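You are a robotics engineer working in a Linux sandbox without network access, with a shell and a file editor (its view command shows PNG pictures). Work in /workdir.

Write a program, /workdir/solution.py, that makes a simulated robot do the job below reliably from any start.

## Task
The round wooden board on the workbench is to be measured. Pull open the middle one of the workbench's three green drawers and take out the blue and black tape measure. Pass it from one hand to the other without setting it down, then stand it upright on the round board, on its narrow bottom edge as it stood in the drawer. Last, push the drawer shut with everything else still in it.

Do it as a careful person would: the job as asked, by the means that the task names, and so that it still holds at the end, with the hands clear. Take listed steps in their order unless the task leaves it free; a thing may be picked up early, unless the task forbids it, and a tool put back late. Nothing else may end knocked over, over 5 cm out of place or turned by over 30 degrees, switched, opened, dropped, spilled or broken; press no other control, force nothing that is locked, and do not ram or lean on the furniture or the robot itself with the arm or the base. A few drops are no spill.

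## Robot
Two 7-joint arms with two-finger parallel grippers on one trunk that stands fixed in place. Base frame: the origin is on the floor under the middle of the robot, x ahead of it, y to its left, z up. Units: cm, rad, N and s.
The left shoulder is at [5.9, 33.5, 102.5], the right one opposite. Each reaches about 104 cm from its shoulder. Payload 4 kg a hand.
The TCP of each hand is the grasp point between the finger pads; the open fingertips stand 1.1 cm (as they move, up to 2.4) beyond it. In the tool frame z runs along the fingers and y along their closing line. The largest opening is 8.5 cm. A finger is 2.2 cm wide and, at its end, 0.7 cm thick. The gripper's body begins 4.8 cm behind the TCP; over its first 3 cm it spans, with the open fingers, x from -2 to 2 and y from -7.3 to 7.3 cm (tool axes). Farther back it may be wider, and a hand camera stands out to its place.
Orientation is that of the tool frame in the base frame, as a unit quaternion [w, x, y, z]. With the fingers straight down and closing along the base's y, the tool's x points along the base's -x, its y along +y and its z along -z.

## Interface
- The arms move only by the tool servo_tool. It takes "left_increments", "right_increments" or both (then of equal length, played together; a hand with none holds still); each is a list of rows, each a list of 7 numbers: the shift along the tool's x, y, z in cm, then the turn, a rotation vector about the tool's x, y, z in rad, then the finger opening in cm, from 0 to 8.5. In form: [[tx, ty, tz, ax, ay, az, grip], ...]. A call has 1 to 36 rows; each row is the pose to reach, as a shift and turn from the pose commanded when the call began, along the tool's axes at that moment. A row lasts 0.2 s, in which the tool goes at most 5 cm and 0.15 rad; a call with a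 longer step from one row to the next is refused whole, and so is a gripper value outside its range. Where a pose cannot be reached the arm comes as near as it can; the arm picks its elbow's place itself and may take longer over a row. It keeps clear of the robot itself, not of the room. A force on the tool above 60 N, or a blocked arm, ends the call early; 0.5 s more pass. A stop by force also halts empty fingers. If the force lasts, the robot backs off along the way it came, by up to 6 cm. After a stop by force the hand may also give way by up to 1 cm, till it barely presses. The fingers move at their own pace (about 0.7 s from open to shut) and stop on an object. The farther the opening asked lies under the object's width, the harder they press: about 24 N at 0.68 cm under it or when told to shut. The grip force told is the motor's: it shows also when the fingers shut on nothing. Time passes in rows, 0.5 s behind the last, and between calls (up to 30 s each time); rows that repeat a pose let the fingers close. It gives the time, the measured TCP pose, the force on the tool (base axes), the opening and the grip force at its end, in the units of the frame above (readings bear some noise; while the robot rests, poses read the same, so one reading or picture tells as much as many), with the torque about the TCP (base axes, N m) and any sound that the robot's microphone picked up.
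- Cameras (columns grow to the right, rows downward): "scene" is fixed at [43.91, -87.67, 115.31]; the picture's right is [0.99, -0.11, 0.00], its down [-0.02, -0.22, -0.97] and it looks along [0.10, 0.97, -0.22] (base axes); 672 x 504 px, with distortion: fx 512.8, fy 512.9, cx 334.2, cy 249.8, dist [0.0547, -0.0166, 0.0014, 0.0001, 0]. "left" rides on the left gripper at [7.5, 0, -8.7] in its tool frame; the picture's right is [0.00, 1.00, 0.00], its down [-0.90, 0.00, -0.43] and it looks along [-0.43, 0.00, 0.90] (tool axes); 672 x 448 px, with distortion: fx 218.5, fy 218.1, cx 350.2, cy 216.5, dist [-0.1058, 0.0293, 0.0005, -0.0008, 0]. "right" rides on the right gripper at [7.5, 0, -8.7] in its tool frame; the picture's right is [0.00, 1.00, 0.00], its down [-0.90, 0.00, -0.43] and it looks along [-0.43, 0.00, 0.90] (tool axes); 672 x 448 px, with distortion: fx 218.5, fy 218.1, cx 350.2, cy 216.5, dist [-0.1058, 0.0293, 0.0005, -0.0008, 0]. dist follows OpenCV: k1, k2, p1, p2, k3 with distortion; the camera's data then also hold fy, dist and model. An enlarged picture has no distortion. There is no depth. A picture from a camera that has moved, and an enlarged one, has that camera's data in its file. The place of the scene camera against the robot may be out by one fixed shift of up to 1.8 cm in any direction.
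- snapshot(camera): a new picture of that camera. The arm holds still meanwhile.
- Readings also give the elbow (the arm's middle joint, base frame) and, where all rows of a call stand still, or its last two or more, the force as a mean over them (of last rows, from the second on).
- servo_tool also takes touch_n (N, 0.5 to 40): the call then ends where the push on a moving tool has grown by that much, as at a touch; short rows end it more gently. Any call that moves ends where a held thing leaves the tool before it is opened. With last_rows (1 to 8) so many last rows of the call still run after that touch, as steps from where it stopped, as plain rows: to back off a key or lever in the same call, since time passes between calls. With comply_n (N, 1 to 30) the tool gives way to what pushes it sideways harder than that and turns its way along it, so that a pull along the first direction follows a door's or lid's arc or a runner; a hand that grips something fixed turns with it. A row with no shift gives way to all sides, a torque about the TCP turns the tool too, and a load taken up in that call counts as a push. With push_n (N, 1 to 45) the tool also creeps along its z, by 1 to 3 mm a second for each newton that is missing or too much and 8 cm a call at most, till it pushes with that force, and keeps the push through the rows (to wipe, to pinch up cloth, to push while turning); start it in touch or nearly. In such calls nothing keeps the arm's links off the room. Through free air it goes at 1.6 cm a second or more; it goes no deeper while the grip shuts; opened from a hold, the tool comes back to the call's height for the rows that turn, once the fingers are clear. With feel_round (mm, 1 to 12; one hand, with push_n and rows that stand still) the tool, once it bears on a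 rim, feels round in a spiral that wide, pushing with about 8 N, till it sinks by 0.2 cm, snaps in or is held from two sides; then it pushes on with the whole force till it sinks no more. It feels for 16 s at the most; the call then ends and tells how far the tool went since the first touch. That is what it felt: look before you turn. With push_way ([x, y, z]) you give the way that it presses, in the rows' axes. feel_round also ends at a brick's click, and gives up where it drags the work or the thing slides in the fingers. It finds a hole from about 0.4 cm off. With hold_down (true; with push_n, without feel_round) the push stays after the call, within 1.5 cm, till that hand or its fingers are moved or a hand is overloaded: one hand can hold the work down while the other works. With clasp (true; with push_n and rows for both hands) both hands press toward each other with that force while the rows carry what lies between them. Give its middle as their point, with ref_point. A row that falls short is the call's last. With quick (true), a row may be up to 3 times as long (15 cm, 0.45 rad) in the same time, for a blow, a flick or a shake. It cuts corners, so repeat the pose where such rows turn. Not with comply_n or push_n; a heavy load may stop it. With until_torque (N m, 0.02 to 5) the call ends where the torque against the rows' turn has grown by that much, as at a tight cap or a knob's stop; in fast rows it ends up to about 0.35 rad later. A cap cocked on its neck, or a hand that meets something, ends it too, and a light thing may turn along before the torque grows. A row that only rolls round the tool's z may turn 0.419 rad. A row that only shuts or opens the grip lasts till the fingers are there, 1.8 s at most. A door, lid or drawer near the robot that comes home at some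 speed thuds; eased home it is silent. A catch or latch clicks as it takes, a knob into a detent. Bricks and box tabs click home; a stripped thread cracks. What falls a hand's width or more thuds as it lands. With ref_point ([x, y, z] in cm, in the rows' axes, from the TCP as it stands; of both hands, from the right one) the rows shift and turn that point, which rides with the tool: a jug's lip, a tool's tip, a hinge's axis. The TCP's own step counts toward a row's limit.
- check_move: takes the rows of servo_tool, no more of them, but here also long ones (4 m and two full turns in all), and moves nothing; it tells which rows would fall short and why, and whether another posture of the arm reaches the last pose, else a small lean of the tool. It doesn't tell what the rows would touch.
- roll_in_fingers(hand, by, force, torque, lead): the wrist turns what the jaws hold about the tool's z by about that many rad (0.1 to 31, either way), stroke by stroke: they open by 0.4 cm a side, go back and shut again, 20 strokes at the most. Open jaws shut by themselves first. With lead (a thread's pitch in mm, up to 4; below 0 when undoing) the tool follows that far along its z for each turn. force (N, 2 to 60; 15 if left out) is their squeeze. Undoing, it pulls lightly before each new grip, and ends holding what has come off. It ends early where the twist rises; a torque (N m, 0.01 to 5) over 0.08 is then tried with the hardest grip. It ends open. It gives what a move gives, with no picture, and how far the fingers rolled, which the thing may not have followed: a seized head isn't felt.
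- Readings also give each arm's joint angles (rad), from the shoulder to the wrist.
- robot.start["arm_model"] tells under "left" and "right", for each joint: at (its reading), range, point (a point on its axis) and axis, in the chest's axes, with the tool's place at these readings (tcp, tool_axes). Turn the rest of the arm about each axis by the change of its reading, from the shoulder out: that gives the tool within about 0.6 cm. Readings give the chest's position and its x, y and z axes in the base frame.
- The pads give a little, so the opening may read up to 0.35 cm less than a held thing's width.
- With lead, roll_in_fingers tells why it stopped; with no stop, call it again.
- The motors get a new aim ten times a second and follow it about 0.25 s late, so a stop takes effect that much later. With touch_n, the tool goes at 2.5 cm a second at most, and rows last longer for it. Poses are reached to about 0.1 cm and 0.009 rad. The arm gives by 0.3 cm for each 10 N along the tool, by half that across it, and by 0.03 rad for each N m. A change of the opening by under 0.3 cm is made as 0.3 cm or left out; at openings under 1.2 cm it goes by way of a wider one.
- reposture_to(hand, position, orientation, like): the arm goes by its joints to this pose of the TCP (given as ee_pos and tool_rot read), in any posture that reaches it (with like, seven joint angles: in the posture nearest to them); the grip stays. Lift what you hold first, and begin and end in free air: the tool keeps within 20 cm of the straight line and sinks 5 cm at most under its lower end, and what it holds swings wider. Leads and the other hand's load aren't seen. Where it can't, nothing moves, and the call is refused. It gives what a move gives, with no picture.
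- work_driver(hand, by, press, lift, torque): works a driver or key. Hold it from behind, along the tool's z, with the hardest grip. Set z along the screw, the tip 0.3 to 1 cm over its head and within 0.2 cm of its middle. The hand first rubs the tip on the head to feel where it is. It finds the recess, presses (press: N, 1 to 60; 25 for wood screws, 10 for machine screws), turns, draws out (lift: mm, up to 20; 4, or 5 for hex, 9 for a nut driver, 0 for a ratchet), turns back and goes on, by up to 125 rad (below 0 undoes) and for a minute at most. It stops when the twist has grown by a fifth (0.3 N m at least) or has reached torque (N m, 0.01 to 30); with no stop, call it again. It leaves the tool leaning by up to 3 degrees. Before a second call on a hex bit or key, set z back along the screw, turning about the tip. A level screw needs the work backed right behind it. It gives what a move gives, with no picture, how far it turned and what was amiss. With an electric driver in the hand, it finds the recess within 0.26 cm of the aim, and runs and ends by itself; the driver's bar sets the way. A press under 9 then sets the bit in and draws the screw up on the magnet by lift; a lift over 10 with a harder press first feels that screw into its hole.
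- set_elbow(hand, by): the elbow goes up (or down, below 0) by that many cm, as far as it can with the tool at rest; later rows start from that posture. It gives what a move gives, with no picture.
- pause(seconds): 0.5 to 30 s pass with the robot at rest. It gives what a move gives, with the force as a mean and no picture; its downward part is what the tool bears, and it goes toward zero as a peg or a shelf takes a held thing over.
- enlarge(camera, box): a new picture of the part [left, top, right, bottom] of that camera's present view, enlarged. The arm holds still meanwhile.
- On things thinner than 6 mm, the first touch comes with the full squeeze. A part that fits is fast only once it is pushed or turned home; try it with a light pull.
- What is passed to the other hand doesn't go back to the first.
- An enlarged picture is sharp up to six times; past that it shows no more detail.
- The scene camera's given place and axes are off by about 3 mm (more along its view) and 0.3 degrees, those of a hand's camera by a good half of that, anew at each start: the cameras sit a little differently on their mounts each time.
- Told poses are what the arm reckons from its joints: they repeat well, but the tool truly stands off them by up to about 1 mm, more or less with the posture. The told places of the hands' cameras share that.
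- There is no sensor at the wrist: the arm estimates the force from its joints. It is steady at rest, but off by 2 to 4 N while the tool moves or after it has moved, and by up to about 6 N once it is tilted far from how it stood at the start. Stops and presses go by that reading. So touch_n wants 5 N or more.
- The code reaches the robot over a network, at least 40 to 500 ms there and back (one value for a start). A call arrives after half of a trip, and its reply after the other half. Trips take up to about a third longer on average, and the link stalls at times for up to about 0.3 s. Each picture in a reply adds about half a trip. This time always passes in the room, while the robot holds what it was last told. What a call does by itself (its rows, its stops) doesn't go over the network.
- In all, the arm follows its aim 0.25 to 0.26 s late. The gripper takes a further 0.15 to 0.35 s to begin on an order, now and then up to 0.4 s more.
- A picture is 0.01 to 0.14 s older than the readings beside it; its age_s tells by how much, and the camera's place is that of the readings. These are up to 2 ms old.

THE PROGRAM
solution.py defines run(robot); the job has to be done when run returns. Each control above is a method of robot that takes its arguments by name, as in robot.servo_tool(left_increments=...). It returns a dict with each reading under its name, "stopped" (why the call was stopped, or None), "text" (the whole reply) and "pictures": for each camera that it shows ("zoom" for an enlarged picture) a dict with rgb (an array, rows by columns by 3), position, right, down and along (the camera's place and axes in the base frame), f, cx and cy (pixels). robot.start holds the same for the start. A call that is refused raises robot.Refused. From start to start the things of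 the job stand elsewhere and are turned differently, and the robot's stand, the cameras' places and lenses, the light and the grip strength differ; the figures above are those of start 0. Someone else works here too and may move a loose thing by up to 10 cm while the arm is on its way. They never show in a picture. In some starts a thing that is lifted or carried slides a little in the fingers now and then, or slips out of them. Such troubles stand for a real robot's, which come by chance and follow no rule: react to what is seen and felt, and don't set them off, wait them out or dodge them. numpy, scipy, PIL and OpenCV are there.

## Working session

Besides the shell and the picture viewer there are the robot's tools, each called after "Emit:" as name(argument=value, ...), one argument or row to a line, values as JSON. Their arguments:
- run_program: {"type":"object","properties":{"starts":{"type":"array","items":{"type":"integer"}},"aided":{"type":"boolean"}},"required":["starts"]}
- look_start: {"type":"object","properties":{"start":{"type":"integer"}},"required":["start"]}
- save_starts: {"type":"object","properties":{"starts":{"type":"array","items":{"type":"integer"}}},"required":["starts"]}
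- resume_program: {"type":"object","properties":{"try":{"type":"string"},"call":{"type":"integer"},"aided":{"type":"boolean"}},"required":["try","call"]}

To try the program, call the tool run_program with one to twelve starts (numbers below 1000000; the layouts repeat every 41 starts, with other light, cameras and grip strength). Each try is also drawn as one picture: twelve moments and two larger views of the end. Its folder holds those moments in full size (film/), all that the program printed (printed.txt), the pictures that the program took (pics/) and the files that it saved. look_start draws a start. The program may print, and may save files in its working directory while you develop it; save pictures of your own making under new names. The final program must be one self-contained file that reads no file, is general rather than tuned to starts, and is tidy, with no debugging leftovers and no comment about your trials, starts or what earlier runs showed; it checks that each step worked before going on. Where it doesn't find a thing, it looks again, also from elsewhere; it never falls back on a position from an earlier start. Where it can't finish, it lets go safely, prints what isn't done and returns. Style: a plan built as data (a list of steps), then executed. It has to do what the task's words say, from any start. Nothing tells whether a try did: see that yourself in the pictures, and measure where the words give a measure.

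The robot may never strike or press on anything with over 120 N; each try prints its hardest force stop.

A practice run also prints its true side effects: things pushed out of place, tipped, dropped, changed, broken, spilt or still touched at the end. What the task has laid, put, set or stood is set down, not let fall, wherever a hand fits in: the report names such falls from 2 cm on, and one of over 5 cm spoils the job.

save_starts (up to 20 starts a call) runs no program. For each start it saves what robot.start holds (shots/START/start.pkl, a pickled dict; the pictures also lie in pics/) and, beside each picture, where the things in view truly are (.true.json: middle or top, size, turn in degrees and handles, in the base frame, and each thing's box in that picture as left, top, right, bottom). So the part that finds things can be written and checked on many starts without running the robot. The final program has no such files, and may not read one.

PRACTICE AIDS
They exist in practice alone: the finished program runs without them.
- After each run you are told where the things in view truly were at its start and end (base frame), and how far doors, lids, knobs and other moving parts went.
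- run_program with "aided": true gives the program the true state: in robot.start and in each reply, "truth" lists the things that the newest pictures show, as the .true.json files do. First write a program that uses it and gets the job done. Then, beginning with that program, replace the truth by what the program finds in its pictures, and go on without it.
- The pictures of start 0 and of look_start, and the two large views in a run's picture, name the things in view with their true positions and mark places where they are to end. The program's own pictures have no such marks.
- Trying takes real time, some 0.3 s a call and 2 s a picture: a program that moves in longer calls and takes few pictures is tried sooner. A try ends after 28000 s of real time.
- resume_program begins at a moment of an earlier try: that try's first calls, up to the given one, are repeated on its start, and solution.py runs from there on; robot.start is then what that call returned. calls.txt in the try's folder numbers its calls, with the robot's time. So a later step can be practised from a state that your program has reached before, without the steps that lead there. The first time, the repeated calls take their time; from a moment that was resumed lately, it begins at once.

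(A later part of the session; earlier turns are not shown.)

```bash
cd /workdir && cat dev/a_head.py dev/b_shapes.py
```

```text
"""Take the tape measure from the middle drawer, pass it to the other hand, stand it on the round board, shut the drawer.

Lengths are in cm. The bench frame has its origin on the floor under the shut middle drawer's handle, x into the
bench and y along it to the left. The tape frame has its origin in the middle of the reel, x toward the blade's hook,
y across the case and z up.
"""
from collections import namedtuple
from contextlib import suppress
from functools import lru_cache
from itertools import product

import cv2
import numpy as np
from scipy.ndimage import map_coordinates
from scipy.optimize import minimize
from scipy.spatial import ConvexHull
from scipy.spatial.distance import cdist
from scipy.spatial.transform import Rotation

HANDS = ("left", "right")
OTHER = {"left": "right", "right": "left"}
X, Y, Z = np.eye(3)


class Failed(Exception):
    """A step that could not be done."""


class Blocked(Failed):
    """There is no clear way for an arm."""


class Moved(Failed):
    """A thing is no longer where it was seen."""


# ---------------------------------------------------------------- poses (4 x 4 matrices)

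def unit(v):
    v = np.asarray(v, float)
    return v / np.linalg.norm(v, axis=-1, keepdims=True)


def pose(position=(0, 0, 0), axes=None):
    T = np.eye(4)
    T[:3, 3] = position
    if axes is not None:
        T[:3, :3] = axes
    return T


def turn(axis, degrees):
    return pose(axes=Rotation.from_rotvec(np.radians(degrees) * np.asarray(axis, float)).as_matrix())


def aimed(position, z, x):
    """The pose with this z axis and its x axis as near to the given one as it can be."""
    z = unit(z)
    x = unit(np.asarray(x, float) - z * np.dot(x, z))
    return pose(position, np.column_stack([x, np.cross(z, x), z]))


def flat(x, y, heading, z=0.0):
    return pose((x, y, z)) @ turn(Z, heading)


def heading_of(v):
    return float(np.degrees(np.arctan2(v[1], v[0])))


def inv(T):
    return np.linalg.inv(T)


def carry(T, points):
    return np.asarray(points, float) @ np.swapaxes(T[..., :3, :3], -1, -2) + (
        T[:3, 3] if T.ndim == 2 else T[..., None, :3, 3])


def backed(T, distance):
    return T @ pose((0, 0, -distance))


def raised(T, height):
    return pose((0, 0, height)) @ T


def as_row(T):
    """The shift and the rotation vector of one pose or of many."""
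    return np.concatenate([T[..., :3, 3], Rotation.from_matrix(T[..., :3, :3]).as_rotvec()], -1)


def from_rows(rows):
    T = np.tile(np.eye(4), (len(rows), 1, 1))
    T[:, :3, 3], T[:, :3, :3] = rows[:, :3], Rotation.from_rotvec(rows[:, 3:]).as_matrix()
    return T


def gap(A, B):
    """Distance and angle (rad) between two poses."""
    return np.linalg.norm(as_row(inv(A) @ B).reshape(2, 3), axis=1)


def level_distance(a, b):
    return np.linalg.norm(np.subtract(a, b)[..., :2], axis=-1)


def box_distance(points, boxes):
    """Signed distance of points (..., 3) to the nearest of the boxes, each given as (low corner, high corner)."""
    nearest = np.full(points.shape[:-1], np.inf)
    for low, high in boxes:
        d = np.maximum(np.subtract(low, points), points - high)
        nearest = np.minimum(nearest, np.linalg.norm(np.maximum(d, 0), axis=-1) + np.minimum(d.max(-1), 0))
    return nearest


# ---------------------------------------------------------------- the arms

ARM_BALLS = 11
HAND_BALLS = np.array([(0, 0, -10), (0, 4, -6), (0, -4, -6), (0, 3, -0.5), (0, -3, -0.5), (7, 0, -10.5), (5, 0, -15)])
BALL_RADII = np.array([5.2] * ARM_BALLS + [4.5, 3.5, 3.5, 3, 3, 3, 4.5])


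class Arm:
    """The kinematics of one arm, worked out for many postures at once."""

    def __init__(self, start, hand):
        model = start["arm_model"][hand]
        chest = pose(start["chest position"], np.array(start["chest axes"]).T)
        self.low, self.high = np.array(model["range"]).T
        self.points = carry(chest, model["point"])
        self.axes = unit(np.array(model["axis"]) @ chest[:3, :3].T)
        self.tool = chest @ aimed(model["tcp"], model["tool_axes"][2], model["tool_axes"][0])
        self.tool, self.points, self.axes = (a[0] for a in self.forward(-np.array([model["at"]])))
        self.signs = np.sign(self.axes.sum(1))
        self.shoulder = self.points[1]
        self.upper, self.fore = np.linalg.norm(self.points[[3, 5]] - self.points[[1, 3]], axis=1)
        self.hand = np.linalg.norm(self.tool[:3, 3] - self.points[5])

    def forward(self, q):
        """Tool poses, joint places and joint axes for the joint angles q (n, 7)."""
        T = np.tile(np.eye(4), (len(q), 1, 1))
        points, axes = np.empty((2, len(q), 7, 3))
        for i, (point, axis) in enumerate(zip(self.points, self.axes)):
            R = T[:, :3, :3]
            points[:, i], axes[:, i] = R @ point + T[:, :3, 3], R @ axis
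            K = np.cross(np.eye(3), axis)
            angle = q[:, i, None, None]
            T[:, :3, :3] = R @ (np.eye(3) + np.sin(angle) * K + (1 - np.cos(angle)) * (K @ K))
            T[:, :3, 3] = points[:, i] - T[:, :3, :3] @ point
        return T @ self.tool, points, axes

    def approach(self, q, goals, rounds):
        """Move each posture toward its goal pose with the least joint motion; also gives the miss that is left (m, rad)."""
        for left in range(rounds, -1, -1):
            T, points, axes = self.forward(q)
            D = goals[:, :3, :3] @ T[:, :3, :3].transpose(0, 2, 1)
            twist = np.column_stack([D[:, 2, 1] - D[:, 1, 2], D[:, 0, 2] - D[:, 2, 0], D[:, 1, 0] - D[:, 0, 1]]) / 2
            miss = np.hstack([(goals[:, :3, 3] - T[:, :3, 3]) / 100, twist])
            if not left:
                return q, np.linalg.norm(miss, axis=1)
            Jt = np.concatenate([np.cross(axes, T[:, None, :3, 3] - points) / 100, axes], 2)
            step = (Jt @ np.linalg.solve(Jt.transpose(0, 2, 1) @ Jt + 1e-4 * np.eye(6), miss[..., None]))[..., 0]
            q = q + step / np.maximum(1, np.abs(step).max(1, keepdims=True) / 0.5)

    def postures(self, goal, swivels=np.arange(-75, 76, 15)):
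        """Postures that reach a pose with the elbow swung by these angles from its highest place, wrist either way."""
        line = goal[:3, 3] - goal[:3, 2] * self.hand - self.shoulder
        span = np.linalg.norm(line)
        if not abs(self.upper - self.fore) + 5 < span < self.upper + self.fore - 0.5:
            return np.empty((0, 7))
        lift = np.arccos((self.upper ** 2 + span ** 2 - self.fore ** 2) / (2 * self.upper * span))
        bend = np.arccos((span ** 2 - self.upper ** 2 - self.fore ** 2) / (2 * self.upper * self.fore))
        base = Rotation.from_matrix(aimed((0, 0, 0), line, -Z)[:3, :3])
        upper = base * Rotation.from_euler("ZY", [(np.radians(s), -lift) for s in swivels])
        fore = upper * Rotation.from_euler("Y", bend)
        wrist = (fore.inv() * Rotation.from_matrix(goal[:3, :3] @ self.tool[:3, :3].T)).as_euler("ZYZ")
        arm = np.column_stack([upper.as_euler("ZYZ"), np.full(len(swivels), bend)])
        q = np.vstack([np.hstack([arm, wrist]), np.hstack([arm, wrist * (1, -1, 1) + (np.pi, 0, np.pi)])]) * self.signs
        q, miss = self.approach((q + np.pi) % (2 * np.pi) - np.pi, np.tile(goal, (len(q), 1, 1)), 4)
        return q[(miss < 2e-3) & (self.slack(q) > 0.05)]

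    def slack(self, q):
        return np.minimum(q - self.low, self.high - q).min(-1)

    def balls(self, q):
        """The middles of balls that cover the arm and the hand."""
        T, points, _ = self.forward(q)
        shoulder, elbow, wrist, palm = points[:, 1], points[:, 3], points[:, 5], carry(T, [(0, 0, -17)])[:, 0]
        links = [np.linspace(shoulder, elbow, 6, axis=1)[:, 2:], np.linspace(elbow, wrist, 6, axis=1)[:, 1:],
                 np.linspace(wrist, palm, 3, axis=1)[:, 1:]]
        return np.concatenate([*links, carry(T, HAND_BALLS)], 1)


# ---------------------------------------------------------------- shapes of the furniture, the hands and the tape measure

BENCH_TOP, BENCH_EDGE, BENCH_HALF = 85.0, 0.7, 65.0
HANDLE_HEIGHT, HANDLE_SPACING = 72.5, 37.2
DRAWER_FLOOR, DRAWER_RIM, PANEL_TOP, PANEL_MIDDLE = 68.6, 77.3, 80.0, 4.3
BOARD_RADIUS, BOARD_TOP = 9.9, 87.0
BOARD_STRIP = ((-9.7, -2.6, BENCH_TOP), (9.7, 2.6, BOARD_TOP))
BENCH = [((BENCH_EDGE, -BENCH_HALF, 81), (70, BENCH_HALF, BENCH_TOP)), ((3.4, -58, 0), (70, 58, 81))]
DRAWER_RIMS = [((3.4, -18.5, 75.5), (5.2, 18.5, PANEL_TOP)), ((5.2, -17.1, 75.5), (6.2, 17.1, DRAWER_RIM)),
               ((5.2, 15.9, 75.5), (38, 17.1, DRAWER_RIM)), ((5.2, -17.1, 75.5), (38, -15.9, DRAWER_RIM))]
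DRAWER_FRONT = np.vstack([np.linspace((3.4, -18.5, 70), (3.4, 18.5, 70), 20), [(0, -5.5, 70), (0, 5.5, 70)]])
DRAWER_BULK = ((-0.6, -18.5, 66), (38, 18.5, PANEL_TOP))
DRAWER_CONTENTS = ((6.2, -15.9, DRAWER_FLOOR), (38, 15.9, 72.0))
FOLDING_RULE = ((19.2, -15.9, DRAWER_FLOOR), (21.2, 8.6, 72.0))
BENCH_CLUTTER = [((18, -BENCH_HALF, BENCH_TOP), (70, -33, 94)), ((24, 10, BENCH_TOP), (70, BENCH_HALF, 93)),
                 ((9, -33, BENCH_TOP), (52, 10, BOARD_TOP)), ((52, -BENCH_HALF, BENCH_TOP), (70, BENCH_HALF, 102))]
NEIGHBOURS = [((-90, 69, 0), (70, 130, 121)), ((-130, -170, 0), (70, -112, 190))]
TRUNK = [((-16, -45, 0), (16, 45, 74)), ((-9, -3, 74), (-3, 3, 175)),
         ((1.4, 29, 74), (10.4, 38, 98)), ((1.4, -38, 74), (10.4, -29, 98))]

CAMERA = aimed((7.5, 0, -8.7), (-0.431, 0, 0.902), Y)
FINGERTIP = 2.3
TAPE_WIDTH, TAPE_LENGTH, TAPE_HEIGHT, TAPE_FOOT, REEL_RADIUS = 3.2, 7.15, 6.7, 3.4, 2.7
TAPE_OUTLINE = [(-3.1, -3.4), (3.4, -3.4), (3.7, -3.1), (3.7, -0.8), (3.4, 0.8), (2.95, 2.0), (2.1, 2.8), (1.2, 3.2),
                (0, 3.3), (-1.1, 3.1), (-2.15, 2.5), (-2.95, 1.6), (-3.35, 0.3), (-3.45, -0.9), (-3.45, -3.0)]


def prism(outline, axis, low, high):
    """The corners of a convex outline drawn out along one axis."""
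    return np.vstack([np.insert(np.array(outline, float), axis, end, axis=1) for end in (low, high)])


def rectangle(left, right, bottom, top):
    return [(left, bottom), (right, bottom), (right, top), (left, top)]


def circle(radius, corners):
    angles = np.arange(corners) * 2 * np.pi / corners
    return radius * np.column_stack([np.cos(angles), np.sin(angles)])


class Solid:
    """A body made of prisms, with points along all their edges."""

    def __init__(self, parts):
        self.parts = parts
        self.planes = [np.unique(ConvexHull(part).equations.round(5), axis=0) for part in parts]
        edges = []
        for part in parts:
            near, far = np.split(part, 2)
            edges += [*zip(near, far), *zip(near, np.roll(near, 1, 0)), *zip(far, np.roll(far, 1, 0))]
        self.points = np.vstack([np.linspace(a, b, int(np.linalg.norm(b - a) / 0.45) + 1, endpoint=False)
                                 for a, b in edges])

    def distance(self, points):
        return np.min([(points @ planes[:, :3].T + planes[:, 3]).max(-1) for planes in self.planes], axis=0)


@lru_cache(maxsize=None)
def fingers(opening):
    """The two fingers with their links, in the tool frame."""
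    y = opening / 2
    z = np.sqrt(5.75 ** 2 - (y - 0.57) ** 2) - 4.4
    knuckle = (6.2 + 0.17 * y, -6.9 - 0.45 * y)
    parts = [prism([(y, z + 1.05), (y + 0.65, z + 1.05), (y + 1.1, z + 0.3), (y + 1.1, z - 2.7), (y, z - 2.7)], 0, -1.15, 1.15),
             prism([(y, z - 2.7), (y + 1.15, z - 2.7), (y + 2.95, z - 3.7), (y + 3.2, z - 4.5), (y, z - 4.5)], 0, -1.55, 1.55),
             prism([(y, z - 4.5), (y + 3.2, z - 4.5), knuckle, (knuckle[0] - 0.4, -9.5), (0.8, -9.5), (0.8, -7.5)], 0, -1.95, 1.95)]
    return Solid(parts + [part * (1, -1, 1) for part in parts])


PALM = Solid([prism([(-2.2, -4.8), (2.2, -4.8), (4.0, -8), (3.7, -10.2), (-3.7, -10.2), (-4.0, -8)], 0, -1.5, 1.5),
              prism(circle(3.9, 10), 2, -22, -10.2),
              prism(rectangle(-5.3, -3.1, -12.1, -8.3), 1, -1.7, 1.7),
              prism([(6.35, -9.4), (8.7, -8.4), (9.75, -10.6), (7.6, -11.6), (3.5, -12.8), (3.5, -11.4)], 1, -1.3, 1.3),
              prism(rectangle(3.3, 7.8, -16.6, -13.8), 1, -4.5, 4.5)])

CASE = prism(TAPE_OUTLINE, 1, -1.5, 1.5)
REELS = {side: prism(circle(REEL_RADIUS, 20), 1, 1.5 * side, 1.6 * side) for side in (-1, 1)}
BADGES = {-1: prism(rectangle(-2.0, 2.0, -1.2, 1.15), 1, -1.6, -1.61),
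          1: prism(rectangle(-1.1, 1.1, -2.1, 2.3), 1, 1.6, 1.65)}
BUTTON = prism([(1.45, 3.1), (1.6, 3.4), (2.05, 3.35), (2.9, 2.5), (2.85, 2.15)], 1, -0.65, 0.65)
```

```bash
cd /workdir && cat dev/c_vision.py
```

```text
# ---------------------------------------------------------------- seeing

class View:
    """A picture with its camera, the warmth that wood has for that camera, and the mask of what is not hidden."""

    def __init__(self, picture, camera, wood):
        self.rgb, self.camera, self.wood = picture["rgb"].astype(np.float32), camera, wood
        self.place = np.array(picture["position"], float)
        self.axes = np.array([picture["right"], picture["down"], picture["along"]], float)
        self.focal = np.array([picture["f"], picture.get("fy", picture["f"])], float)
        self.centre = np.array([picture["cx"], picture["cy"]], float)
        self.lens = np.array(picture.get("dist", np.zeros(5)), float)
        self.clear = np.ones(self.rgb.shape[:2], np.float32)

    def hide(self, bodies):
        """Leave out what lies behind convex bodies, each given by its corners."""
        hidden = np.zeros_like(self.clear)
        for corners in bodies:
            pixels = self.pixels(corners)
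            pixels = pixels[np.isfinite(pixels[:, 0])]
            if len(pixels) > 2:
                fill(hidden, pixels, 1)
        self.clear *= 1 - cv2.dilate(hidden, np.ones((5, 5), np.uint8))
        return self

    def pixels(self, points):
        local = (points - self.place) @ self.axes.T
        ahead = local[..., 2] > 0.3 * np.linalg.norm(local, axis=-1)
        x, y = np.moveaxis(local[..., :2] / np.where(ahead, local[..., 2], np.nan)[..., None], -1, 0)
        k1, k2, p1, p2, k3 = self.lens
        r = x * x + y * y
        radial = 1 + r * (k1 + r * (k2 + r * k3))
        bent = np.stack([x * radial + 2 * p1 * x * y + p2 * (r + 2 * x * x),
                         y * radial + 2 * p2 * x * y + p1 * (r + 2 * y * y)], -1)
        return bent * self.focal + self.centre

    def at_height(self, pixel, height):
        """Where the ray through a pixel meets a level plane."""
        matrix = np.array([[self.focal[0], 0, self.centre[0]], [0, self.focal[1], self.centre[1]], [0, 0, 1]])
        straight = cv2.undistortPoints(np.array([[pixel]], float), matrix, self.lens)[0, 0]
        ray = np.append(straight, 1) @ self.axes
        return self.place + ray * (height - self.place[2]) / min(ray[2], -1e-3)

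    def sample(self, layer, points):
        """The values of an image layer at points in space; nan where they are out of sight."""
        where = np.nan_to_num(np.moveaxis(self.pixels(points), -1, 0)[::-1], nan=-9)
        return np.where(map_coordinates(self.clear, where, order=1) > 0.99, map_coordinates(layer, where, order=1), np.nan)

    def smooth(self, sigma):
        return np.moveaxis(cv2.GaussianBlur(self.rgb, (0, 0), sigma), -1, 0)

    def warmth(self):
        red, _, blue = self.smooth(0.7)
        return np.log((red + 6) / (blue + 6))

    def tones(self):
        """Warmth (0 for wood, about -0.4 for grey, lower for blue) and lightness (1 for lit wood) of each pixel."""
        warmth, light = self.warmth(), self.smooth(0.7).sum(0)
        wood = np.percentile(warmth[light >= np.percentile(light, 75)], 65)
        if self.wood is not None:
            wood = np.clip(wood, self.wood - 0.02, self.wood + 0.12)
        return warmth - wood, light / np.percentile(light, 90)


def fill(image, pixels, value):
    hull = cv2.convexHull(np.round(np.clip(pixels, -2000, 3000) * 16).astype(np.int32))
    cv2.fillConvexPoly(image, hull, value, cv2.LINE_8, 4)


def ramp(values, low, high):
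    return np.clip((values - low) / (high - low), 0, 1)


def climb(score, steps, evaluations=250):
    """The offsets from zero that give the best score, and that score."""
    steps = np.array(steps, float)
    best = np.zeros(len(steps))
    for size in (1.0, 0.4):
        found = minimize(lambda x: -score(x * steps), best, method="Nelder-Mead",
                         options={"initial_simplex": best + size * np.eye(len(steps) + 1, len(steps), -1),
                                  "maxfev": evaluations // 2, "xatol": 0.02, "fatol": np.inf})
        best = found.x
    return best * steps, -found.fun


def level_grid(xs, ys, height):
    return np.stack(np.broadcast_arrays(xs[:, None], ys[None, :], height), -1).astype(float)


def sight_bench(views):
    """A rough bench frame from the outline of its bright wooden top, or None."""
    cells = np.arange(-150.0, 151.0)
    votes = []
    for view in views:
        red, green, blue = view.smooth(1.5)
        warmth = view.sample((red + green) / 2 - blue, level_grid(cells, cells, BENCH_TOP))
        near = np.linalg.norm(level_grid(cells, cells, BENCH_TOP) - view.place, axis=-1) < 4 * (view.place[2] - BENCH_TOP)
        wood = np.percentile(((red + green) / 2 - blue)[view.clear > 0], 95)
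        votes.append(np.where(near, np.nan_to_num(2 * ramp(warmth, 0.45 * wood, 0.7 * wood) - 1), 0))
    seen = np.clip(np.sum(votes, 0), -1, 1).astype(np.float32)
    half, deep, rim = int(BENCH_HALF), 18, 12
    outline = -np.ones((rim + deep, 2 * (half + rim)), np.float32)
    outline[rim:, rim:-rim] = 1
    best, frame = 0.25 * outline.size, None
    for heading in np.arange(-100, 101, 1.5):
        turned = cv2.warpAffine(seen, cv2.getRotationMatrix2D((150, 150), -heading, 1), seen.shape)
        match = cv2.matchTemplate(turned[155:], outline, cv2.TM_CCORR)
        row, column = np.unravel_index(match.argmax(), match.shape)
        if match[row, column] > best:
            best = match[row, column]
            frame = turn(Z, heading) @ pose((row + 4.5 + rim - BENCH_EDGE, column - 150.5 + rim + half, 0))
    return frame


def bench_warmth(view, bench):
    """The warmth of the bench top in a picture; None if too little of it shows."""
    values = view.sample(view.warmth(), carry(bench, level_grid(np.arange(3, 30), np.arange(-60, 60), BENCH_TOP)))
    return np.nanmedian(values) if np.isfinite(values).sum() > 200 else None


def marks(start, end, bright_side=(0, 0, 0)):
    """Points along an edge with its bright side, or along a bright bar: rows of point, direction and bright side."""
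    points = np.linspace(start, end, int(np.clip(np.linalg.norm(np.subtract(end, start)) * 2, 5, 50)))
    return np.stack(np.broadcast_arrays(points, unit(np.subtract(end, start)), np.array(bright_side, float)), 1)


def handle_marks(y):
    return np.vstack([marks((0, y - 4.5, HANDLE_HEIGHT), (0, y + 4.5, HANDLE_HEIGHT))]
                     + [marks((0.8, y + end, HANDLE_HEIGHT), (3, y + end, HANDLE_HEIGHT))[k:k + 1].repeat(2, 0)
                        for end in (-5.4, 5.4) for k in range(5)])


HANDLE_MARKS = [handle_marks(y) for y in (0, -HANDLE_SPACING, HANDLE_SPACING)]
BENCH_MARKS = np.vstack([marks((BENCH_EDGE, -55, BENCH_TOP), (BENCH_EDGE, 55, BENCH_TOP), X), *HANDLE_MARKS])
DRAWER_MARKS = np.vstack([HANDLE_MARKS[0], marks((3.4, -17, PANEL_TOP), (3.4, 17, PANEL_TOP), X),
                          marks((6, 17.1, DRAWER_RIM), (19, 17.1, DRAWER_RIM), -Y),
                          marks((6, -17.1, DRAWER_RIM), (19, -17.1, DRAWER_RIM), Y)])


def contrast(view, light, frame, rows, width):
    """How well the marks, placed by a frame, stand out in a picture: 0 to 1 for each, nan where unseen."""
    points = carry(frame, rows[:, 0])
    along, bright = rows[:, 1] @ frame[:3, :3].T, rows[:, 2] @ frame[:3, :3].T
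    across = unit(np.cross(along, points - view.place))
    bar = ~bright.any(1)
    across *= np.where(bar, 0.7 + width, width * np.sign((across * bright).sum(1)))[:, None]
    middle, ahead, behind = view.sample(light, np.stack([points, points + across, points - across]))
    return np.tanh(np.where(bar, middle - np.maximum(ahead, behind), ahead - behind))


def log_light(view, sigma):
    return np.log(view.smooth(sigma).mean(0) + 8)


def fit_marks(views, frame, rows, span_x, span_y):
    """The frame near the given one that lays the marks best onto the pictures."""
    def score(lights, width, trial):
        return sum(np.nansum(contrast(view, light, trial, rows, width)) for view, light in zip(views, lights))

    lights = [log_light(view, 1.5) for view in views]
    shifts = product(np.arange(-span_x, span_x + 0.1, 0.5), np.arange(-span_y, span_y + 0.1, 0.5))
    frame = max((frame @ flat(x, y, 0) for x, y in shifts), key=lambda trial: score(lights, 0.7, trial))
    for sigma, width, step in ((1.5, 0.7, 0.7), (0.8, 0.25, 0.2)):
        lights = [log_light(view, sigma) for view in views]
        frame = frame @ flat(*climb(lambda d: score(lights, width, frame @ flat(*d)), [step] * 3, 160)[0])
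    return frame


def marks_show(views, frame, rows):
    """The mean contrast of the marks in the view that shows them best; 0 if none shows most of them."""
    values = [contrast(view, log_light(view, 0.8), frame, rows, 0.4) for view in views]
    return max([np.nanmean(v) for v in values if np.isfinite(v).mean() > 0.6], default=0.0)


def sight_board(view, bench, least_share, near=None):
    """The middle of the round board's top, found as a disc that is redder than the bench round it, or None."""
    cell = 0.4
    grid = carry(bench, level_grid(np.arange(-6, 72, cell), np.arange(-BENCH_HALF, BENCH_HALF, cell), BOARD_TOP))
    red, green, _ = view.smooth(0.8)
    warmth, light = view.tones()
    redness = view.sample(np.log((red + 6) / (green + 6)) - 0.25 * warmth, grid)
    wooden = view.sample(ramp(warmth, -0.3, -0.15) * ramp(light, 0.35, 0.5), grid) > 0.9
    glaring = view.sample(red, grid) > 248
    if (wooden & ~glaring).sum() < 2000:
        return None
    redness -= np.median(redness[wooden & ~glaring])
    wooden &= redness < 0.2
    reach = int(13 / cell)
    radius = cell * np.hypot(*np.mgrid[-reach:reach + 1, -reach:reach + 1])
    zones = (radius < BOARD_RADIUS, (radius > BOARD_RADIUS) & (radius < 12.5))

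    def shares(layer):
        return [cv2.filter2D(layer, -1, zone / zones[0].sum(), borderType=cv2.BORDER_CONSTANT) for zone in zones]

    best, middle = 0, None
    for level in (0.02, 0.035, 0.05, 0.07):
        known = wooden & (~glaring | (redness > level))
        inside_seen, around_seen = shares(known * 1.0)
        inside, around = shares(np.where(known, 2 * ramp(redness, 0.6 * level, 1.4 * level) - 1, 0))
        fits = (inside_seen > least_share) & (inside > 0.6 * inside_seen) & (around < -0.5 * around_seen)
        score = np.where(fits & (near is None or level_distance(grid, near) < 16), inside - 0.5 * around, 0)
        if score.max() > best:
            best, middle = score.max(), grid.reshape(-1, 3)[score.argmax()]
    return middle


def blueness(view):
    return ramp(view.tones()[0], -0.55, -0.8)


class TapeMatch:
    """Scores poses of the tape measure by drawing it into a picture and comparing the colours."""

    def __init__(self, view, near):
        self.view = view
        middle = np.nan_to_num(view.pixels(near), nan=-999)
        reach = 9 * view.focal[0] / ((near - view.place) @ view.axes[2])
        size = np.array(view.clear.shape[::-1])
        self.corner, end = (np.clip(middle + side * abs(reach), 0, size).astype(int) for side in (-1, 1))
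        self.window = np.s_[self.corner[1]:end[1], self.corner[0]:end[0]]
        self.scale = 200 / max(2 * abs(reach), 1)
        warmth, light = view.tones()
        is_blue = blueness(view)
        other = np.maximum(ramp(warmth, -0.28, -0.14) * ramp(light, 0.22, 0.36), ramp(light, 0.85, 1.0)) * (1 - is_blue)
        dark = 1 - is_blue - other
        gains = [dark - other - is_blue, 3 * is_blue - other, 1 - 2 * is_blue, is_blue, np.ones_like(dark)]
        self.empty = min(end - self.corner) < 8
        if not self.empty:
            self.case, self.blue, self.badge, self.is_blue, self.clear = (
                cv2.resize((gain * view.clear)[self.window], None, fx=self.scale, fy=self.scale,
                           interpolation=cv2.INTER_AREA if self.scale < 1 else cv2.INTER_LINEAR) for gain in gains)

    def draw(self, T):
        """An image of the tape measure at a pose: 1 for the case, 2 for blue parts, 3 for the label or the clip."""
        eye = carry(inv(T), self.view.place)
        side = 1 if eye[1] > 0 else -1
        parts = [(REELS[-side], 2), (CASE, 1)]
        parts.insert(2 if (eye - BUTTON.mean(0)) @ (0.65, 0, 0.76) > 0 else 0, (BUTTON, 2))
        parts += [(REELS[side], 2), (BADGES[side], 3)] if abs(eye[1]) > TAPE_WIDTH / 2 else []
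        parts.insert(0, (REELS[side], 2))
        image = np.zeros(self.case.shape, np.uint8)
        pixels = self.view.pixels(carry(T, np.vstack([corners for corners, _ in parts])))
        pixels = np.nan_to_num((pixels - self.corner + 0.5) * self.scale - 0.5, nan=-99)
        for corners, kind in parts:
            fill(image, pixels[:len(corners)], kind)
            pixels = pixels[len(corners):]
        return image

    def score(self, T):
        if self.empty:
            return 0.0
        image = self.draw(T)
        return float(self.case[image == 1].sum() + self.blue[image == 2].sum() + 0.5 * self.badge[image == 3].sum())

    def agreement(self, T):
        """The share of the drawn case that looks like it, and the overlap of drawn and seen blue."""
        if self.empty:
            return 0.0, 0.0
        image = self.draw(T)
        near = cv2.dilate(image, np.ones((15, 15), np.uint8)) > 0
        inner = (image == 1) & (cv2.erode(image, np.ones((9, 9), np.uint8)) > 0)
        case = (1 + self.case[inner].sum() / (self.clear[inner].sum() + 50)) / 2
        blue = 2 * self.is_blue[image == 2].sum() / (self.clear[image == 2].sum() + self.is_blue[near].sum() + 20)
        return float(case), float(blue)


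def fit_resting(match, plane, T):
    """Shift and turn a tape measure, posed in the frame of the plane that it rests on, till it fits the picture best."""
    def moved(d):
        return plane @ pose(T[:3, 3] + (d[0], d[1], 0), turn(Z, d[2])[:3, :3] @ T[:3, :3])

    return moved(climb(lambda d: match.score(moved(d)), (0.5, 0.5, 8))[0])


def fit_held(views, tool, hold):
    """Slide and turn a held tape measure between the pads till it fits the pictures best; in the tool frame."""
    down = unit(tool[2, :3] * (-1, 0, -1))

    def moved(d):
        return pose(hold[:3, 3] + d[0] * down + d[1] * np.cross(down, Y), turn(Y, d[2])[:3, :3] @ hold[:3, :3])

    def score(d):
        return sum(match.score(tool @ moved(d)) for match in matches) - 30 * np.sum(np.square(d / (1.5, 1, 10)))

    matches = [TapeMatch(view, (tool @ hold)[:3, 3]) for view in views]
    trials = product(np.arange(-3, 5.6, 0.5), np.arange(-2, 2.1, 0.5), np.arange(-48, 49, 12))
    rough = max(np.array(list(trials)), key=score)
    fitted = moved(rough + climb(lambda d: score(rough + d), (0.3, 0.3, 5))[0])
    return fitted if min(match.agreement(tool @ fitted)[0] for match in matches) > 0.7 else hold


RESTING = [(np.eye(4), TAPE_FOOT), (turn(X, 90), TAPE_WIDTH / 2), (turn(X, -90), TAPE_WIDTH / 2)]


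def blue_spots(view, supports):
    """For each of the bluest things in a picture, the planes that it may rest on."""
    blue = cv2.GaussianBlur(blueness(view) * view.clear, (0, 0), view.focal[0] / 25)
    for _ in range(6):
        row, column = np.unravel_index(blue.argmax(), blue.shape)
        if blue[row, column] < 0.015:
            return
        cv2.circle(blue, (int(column), int(row)), int(view.focal[0] / 5), 0, -1)
        for level in (DRAWER_FLOOR, BENCH_TOP):
            yield [plane for plane in supports(view.at_height((column, row), level + 4)) if abs(plane[2, 3] - level) < 5]


def sight_tape(view, supports, expected=None):
    """The pose of the tape measure at rest, or None; supports(point) gives the planes that it may rest on there."""
    shifts = list(product(np.linspace(-2.4, 2.4, 7), repeat=2))
    for planes in filter(None, ([] if expected is None else supports(expected), *blue_spots(view, supports))):
        match, fits = TapeMatch(view, carry(planes[0], 4 * Z)), []
        for plane, (attitude, height) in product(planes, RESTING):
            def score(T):
                return match.score(plane @ T)

            trials = [max((flat(x, y, heading, height) @ attitude for x, y in shifts), key=score)
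                      for heading in range(0, 360, 20)]
            fits += [fit_resting(match, plane, T) for T in sorted(trials, key=score)[-5:]]
        T = max(fits, key=match.score)
        case, blue = match.agreement(T)
        if case > 0.75 and blue > 0.3 and supports(T[:3, 3]):
            return T
    return None
```

```bash
cd /workdir && cat dev/d_body.py
```

```text
# ---------------------------------------------------------------- moving

FREE, CARRYING, CAREFUL = 3.5, 2.0, 0.8  # cm a row
WIDE_OPEN, MOST_ROWS = 8.5, 36
MARGIN = 0.15  # share of a comfortable distance that is kept from obstacles and from the joints' ends

Option = namedtuple("Option", "hand penalty poses detail", defaults=[None])
Route = namedtuple("Route", "cost option posture")


class Body:
    """The robot: its newest readings, its pictures, and moves that keep clear of the known obstacles."""

    def __init__(self, robot):
        self.robot, self.readings = robot, robot.start
        self.arms = {hand: Arm(robot.start, hand) for hand in HANDS}
        self.orders = dict.fromkeys(HANDS, WIDE_OPEN)
        self.aims = {hand: self.pose(hand) for hand in HANDS}
        self.obstacles = {"trunk": (np.eye(4), TRUNK)}
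        self.wood = {}
        self.least_margin = MARGIN

    def pose(self, hand):
        axes = Rotation.from_quat(np.roll(self.readings[hand + "_tool_rot"], -1)).as_matrix()
        return pose(self.readings[hand + "_ee_pos"], axes)

    def joints(self, hand):
        return np.array([self.readings[hand + "_joint angles"]], float)

    def opening(self, hand):
        return self.readings[hand + "_gripper_width"]

    def view(self, picture, camera):
        parts = [carry(self.pose(hand), part) for hand in HANDS
                 for part in fingers(round(self.opening(hand), 1)).parts + PALM.parts[:1]]
        return View(picture, camera, self.wood.get(camera)).hide(parts)

    def look(self, camera):
        return self.view(self.robot.snapshot(camera=camera)["pictures"][camera], camera)

    def look_closer(self, view, middle, radius):
        """An enlarged and newly exposed picture of a level circle; None if that is out of sight."""
        pixels = view.pixels(middle + np.insert(circle(radius, 24), 2, 0, axis=1))
        pixels = np.clip(pixels[np.isfinite(pixels[:, 0])], 0, view.clear.shape[::-1]).astype(int)
        if not len(pixels) or np.ptp(pixels, axis=0).min() < 60:
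            return None
        box = [*pixels.min(0).tolist(), *pixels.max(0).tolist()]
        return self.view(self.robot.enlarge(camera=view.camera, box=box)["pictures"]["zoom"], view.camera)

    def servo(self, hand, rows, **more):
        rows = [[*map(float, row), float(self.orders[hand])] for row in rows]
        self.readings = self.robot.servo_tool(**{hand + "_increments": rows}, **more)

    def grip(self, hand, opening):
        """Open or shut the fingers; gives the opening that they reach."""
        self.orders[hand] = opening
        self.servo(hand, np.zeros((4, 6)))
        return self.opening(hand)

    def probe(self, hand, goal, pace, **more):
        """Go straight toward a pose till something stops the hand; gives the distance that is left."""
        for _ in range(3):
            way = as_row(inv(self.aims[hand]) @ goal)
            count = int(max(np.linalg.norm(way[:3]) / pace, np.linalg.norm(way[3:]) / min(0.13, 0.06 * pace))) + 1
            self.servo(hand, np.outer(np.arange(1, count + 1)[:MOST_ROWS] / count, way), **more)
            self.aims[hand] = self.pose(hand)
            if self.readings["stopped"] or count <= MOST_ROWS:
                break
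        left = gap(self.pose(hand), goal)[0]
        # Rows count from the commanded pose, and a loaded arm stays a little behind it.
        if np.linalg.norm(self.readings[hand + "_force"]) > 6 and left < 1.2 and not self.readings["stopped"]:
            self.aims[hand] = goal
        return left

    def move(self, hand, goal, pace=FREE):
        if self.probe(hand, goal, pace) > 1.2 or gap(self.pose(hand), goal)[1] > 0.08:
            raise Failed(f"the {hand} hand did not get through: {self.readings['stopped'] or 'out of reach'}")

    def swing(self, hand, posture):
        """Go to a posture by the joints, in short stretches."""
        start = self.joints(hand)[0]
        for q in np.linspace(start, posture, int(np.abs(posture - start).max() / 1.3) + 2)[1:]:
            T = self.arms[hand].forward(q[None])[0][0]
            self.readings = self.robot.reposture_to(
                hand=hand, position=T[:3, 3].tolist(), like=q.tolist(),
                orientation=np.roll(Rotation.from_matrix(T[:3, :3]).as_quat(), 1).tolist())
            self.aims[hand] = self.pose(hand)
            if self.readings["stopped"] or np.abs(self.joints(hand) - q).max() > 0.4:
                raise Failed(f"the {hand} arm did not take the posture asked")

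    def leaned_back(self, hand, T, degrees):
        """A tool pose with the wrist leaned toward the shoulder, which lengthens the reach."""
        across = unit(np.cross(T[:3, 3] - self.arms[hand].shoulder, Z))
        return pose(T[:3, 3], (turn(across, degrees) @ T)[:3, :3])

    def clearance(self, hand, q, with_hand=False, with_other=True):
        """How far the arm in these postures is from the obstacles and from the other arm."""
        count = None if with_hand else ARM_BALLS
        balls = self.arms[hand].balls(q)[:, :count]
        room = [box_distance(carry(inv(frame), balls), boxes) for name, (frame, boxes) in self.obstacles.items()
                if with_hand or name != "drawer"]
        if with_other:
            others = self.arms[OTHER[hand]].balls(self.joints(OTHER[hand]))[0]
            room.append((cdist(balls.reshape(-1, 3), others) - BALL_RADII).min(1).reshape(len(q), -1) - 1)
        return (np.min(room, 0) - BALL_RADII[:count]).min(1)

    def strain(self, hand, q, **checks):
        """What postures cost for being near an obstacle, a joint's end or full stretch; infinite if too near."""
        arm = self.arms[hand]
        margins = np.array([self.clearance(hand, q, **checks) / 8, arm.slack(q) / 0.4, (np.abs(q[:, 3]) - 0.2) / 0.6])
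        cost = (4 * ramp(margins, 1, 0) ** 2 + 15 * ramp(margins, MARGIN, 0)).sum(0)
        cost += ramp(np.abs(q[:, 5]), 0.4, 0) + ramp(arm.forward(q)[1][:, 3, 2], 125, 90)
        return np.where(margins.min(0) > self.least_margin, cost, np.inf)

    def comfort(self, hand, goal):
        """The strain of the best posture for a pose, wherever the other arm may be."""
        q = self.arms[hand].postures(goal, (-50, -25, 0, 25, 50))
        return self.strain(hand, q, with_other=False).min() if len(q) else np.inf

    def trace(self, hand, q, starts, ends, **checks):
        """Follow straight ways as the servo would; gives the postures at their ends and the worst strain on each."""
        ways = as_row(inv(starts) @ ends)
        count = int(max(np.linalg.norm(ways[:, :3], axis=1).max() / 5, np.linalg.norm(ways[:, 3:], axis=1).max() / 0.2)) + 1
        q, worst = q.copy(), np.zeros(len(q))
        for share in np.arange(1, count + 1) / count:
            live = np.isfinite(worst)
            if live.any():
                q[live], miss = self.arms[hand].approach(q[live], starts[live] @ from_rows(share * ways[live]), 2)
                worst[live] = np.maximum(worst[live], np.where(miss < 5e-3, self.strain(hand, q[live], **checks), np.inf))
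        return q, worst

    def routes(self, hand, options, straight=False, shared=np.inf):
        """The ways to run through the options' poses, cheapest first.

        The first pose is in free air and is reached straight or by a swing of the joints. The other arm is taken to
        stay where it is for so many of the poses as are shared.
        """
        if not options:
            return []
        poses, now = np.array([option.poses for option in options]), self.joints(hand)
        owners = np.arange(len(options))
        q, cost = self.trace(hand, now.repeat(len(options), 0), np.array([self.pose(hand)] * len(options)), poses[:, 0],
                             with_hand=not straight, with_other=shared > 0)
        if not straight:
            found = [self.arms[hand].postures(first) for first in poses[:, 0]]
            postures = np.vstack(found)
            swings = [self.strain(hand, now + share * (postures - now), with_hand=True, with_other=shared > 0)
                      for share in np.linspace(0.05, 1, 20) if len(postures)]
            owners = np.append(owners, np.repeat(owners, [len(each) for each in found]))
            q, cost = np.vstack([q, postures]), np.append(cost, np.max(swings, 0) + 1 if swings else [])
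        cost = 0.3 * cost + 0.2 * np.abs(q - now).max(1) + np.array([option.penalty for option in options])[owners]
        kept = np.flatnonzero(np.isfinite(cost))
        ends, worst = q[kept], np.zeros(len(kept))
        for stretch in range(1, poses.shape[1]):
            if not len(kept):
                return []
            ends, strain = self.trace(hand, ends, *poses[owners[kept], stretch - 1:stretch + 1].swapaxes(0, 1),
                                      with_other=shared > stretch)
            live = np.isfinite(strain)
            kept, ends, worst = kept[live], ends[live], np.maximum(worst, strain)[live]
        return sorted((Route(cost[k] + strain, options[owners[k]], q[k] if k >= len(options) else None)
                       for k, strain in zip(kept, worst)), key=lambda route: route.cost)

    def choose(self, options, **terms):
        """The routes of both hands through the options, cheapest first."""
        routes = [route for hand in HANDS
                  for route in self.routes(hand, [option for option in options if option.hand == hand], **terms)]
        if not routes:
            raise Blocked("no clear way for the arm")
        return sorted(routes, key=lambda route: route.cost)

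    def begin(self, options, **terms):
        """Take a hand to the first pose of the option that suits it best; gives that option."""
        for skipped in (0, 3, 6):
            _, option, posture = self.choose(options, **terms)[:skipped + 1][-1]
            with suppress(self.robot.Refused):
                if posture is None:
                    self.move(option.hand, option.poses[0])
                else:
                    self.swing(option.hand, posture)
                return option
        raise Blocked("the arm finds no way")

    def rise(self, hand):
        """Lift a hand straight up out of the drawer or off the bench."""
        for _ in range(4):
            if self.clearance(hand, self.joints(hand), with_hand=True, with_other=False)[0] > 1.5:
                return
            self.probe(hand, raised(self.pose(hand), 6), CARRYING)

    def make_way(self, hand, places):
        """Rest a hand high up on its own side, away from these places."""
        def crowding(point):
            return 8 * ramp(level_distance(places, point).min(), 45, 15)

        self.rise(hand)
        if self.pose(hand)[2, 3] > 100 and crowding(self.pose(hand)[:3, 3]) < 1:
            return
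        shoulder = self.arms[hand].shoulder
        rests = [flat(*shoulder[:2], np.sign(shoulder[1]) * outward) @ aimed((38, 0, 110), -Z, camera_side)
                 for outward in range(-20, 101, 20) for camera_side in (X, Y, -X, -Y)]
        self.orders[hand] = WIDE_OPEN
        self.begin([Option(hand, crowding(rest[:3, 3]), [rest]) for rest in rests])
```

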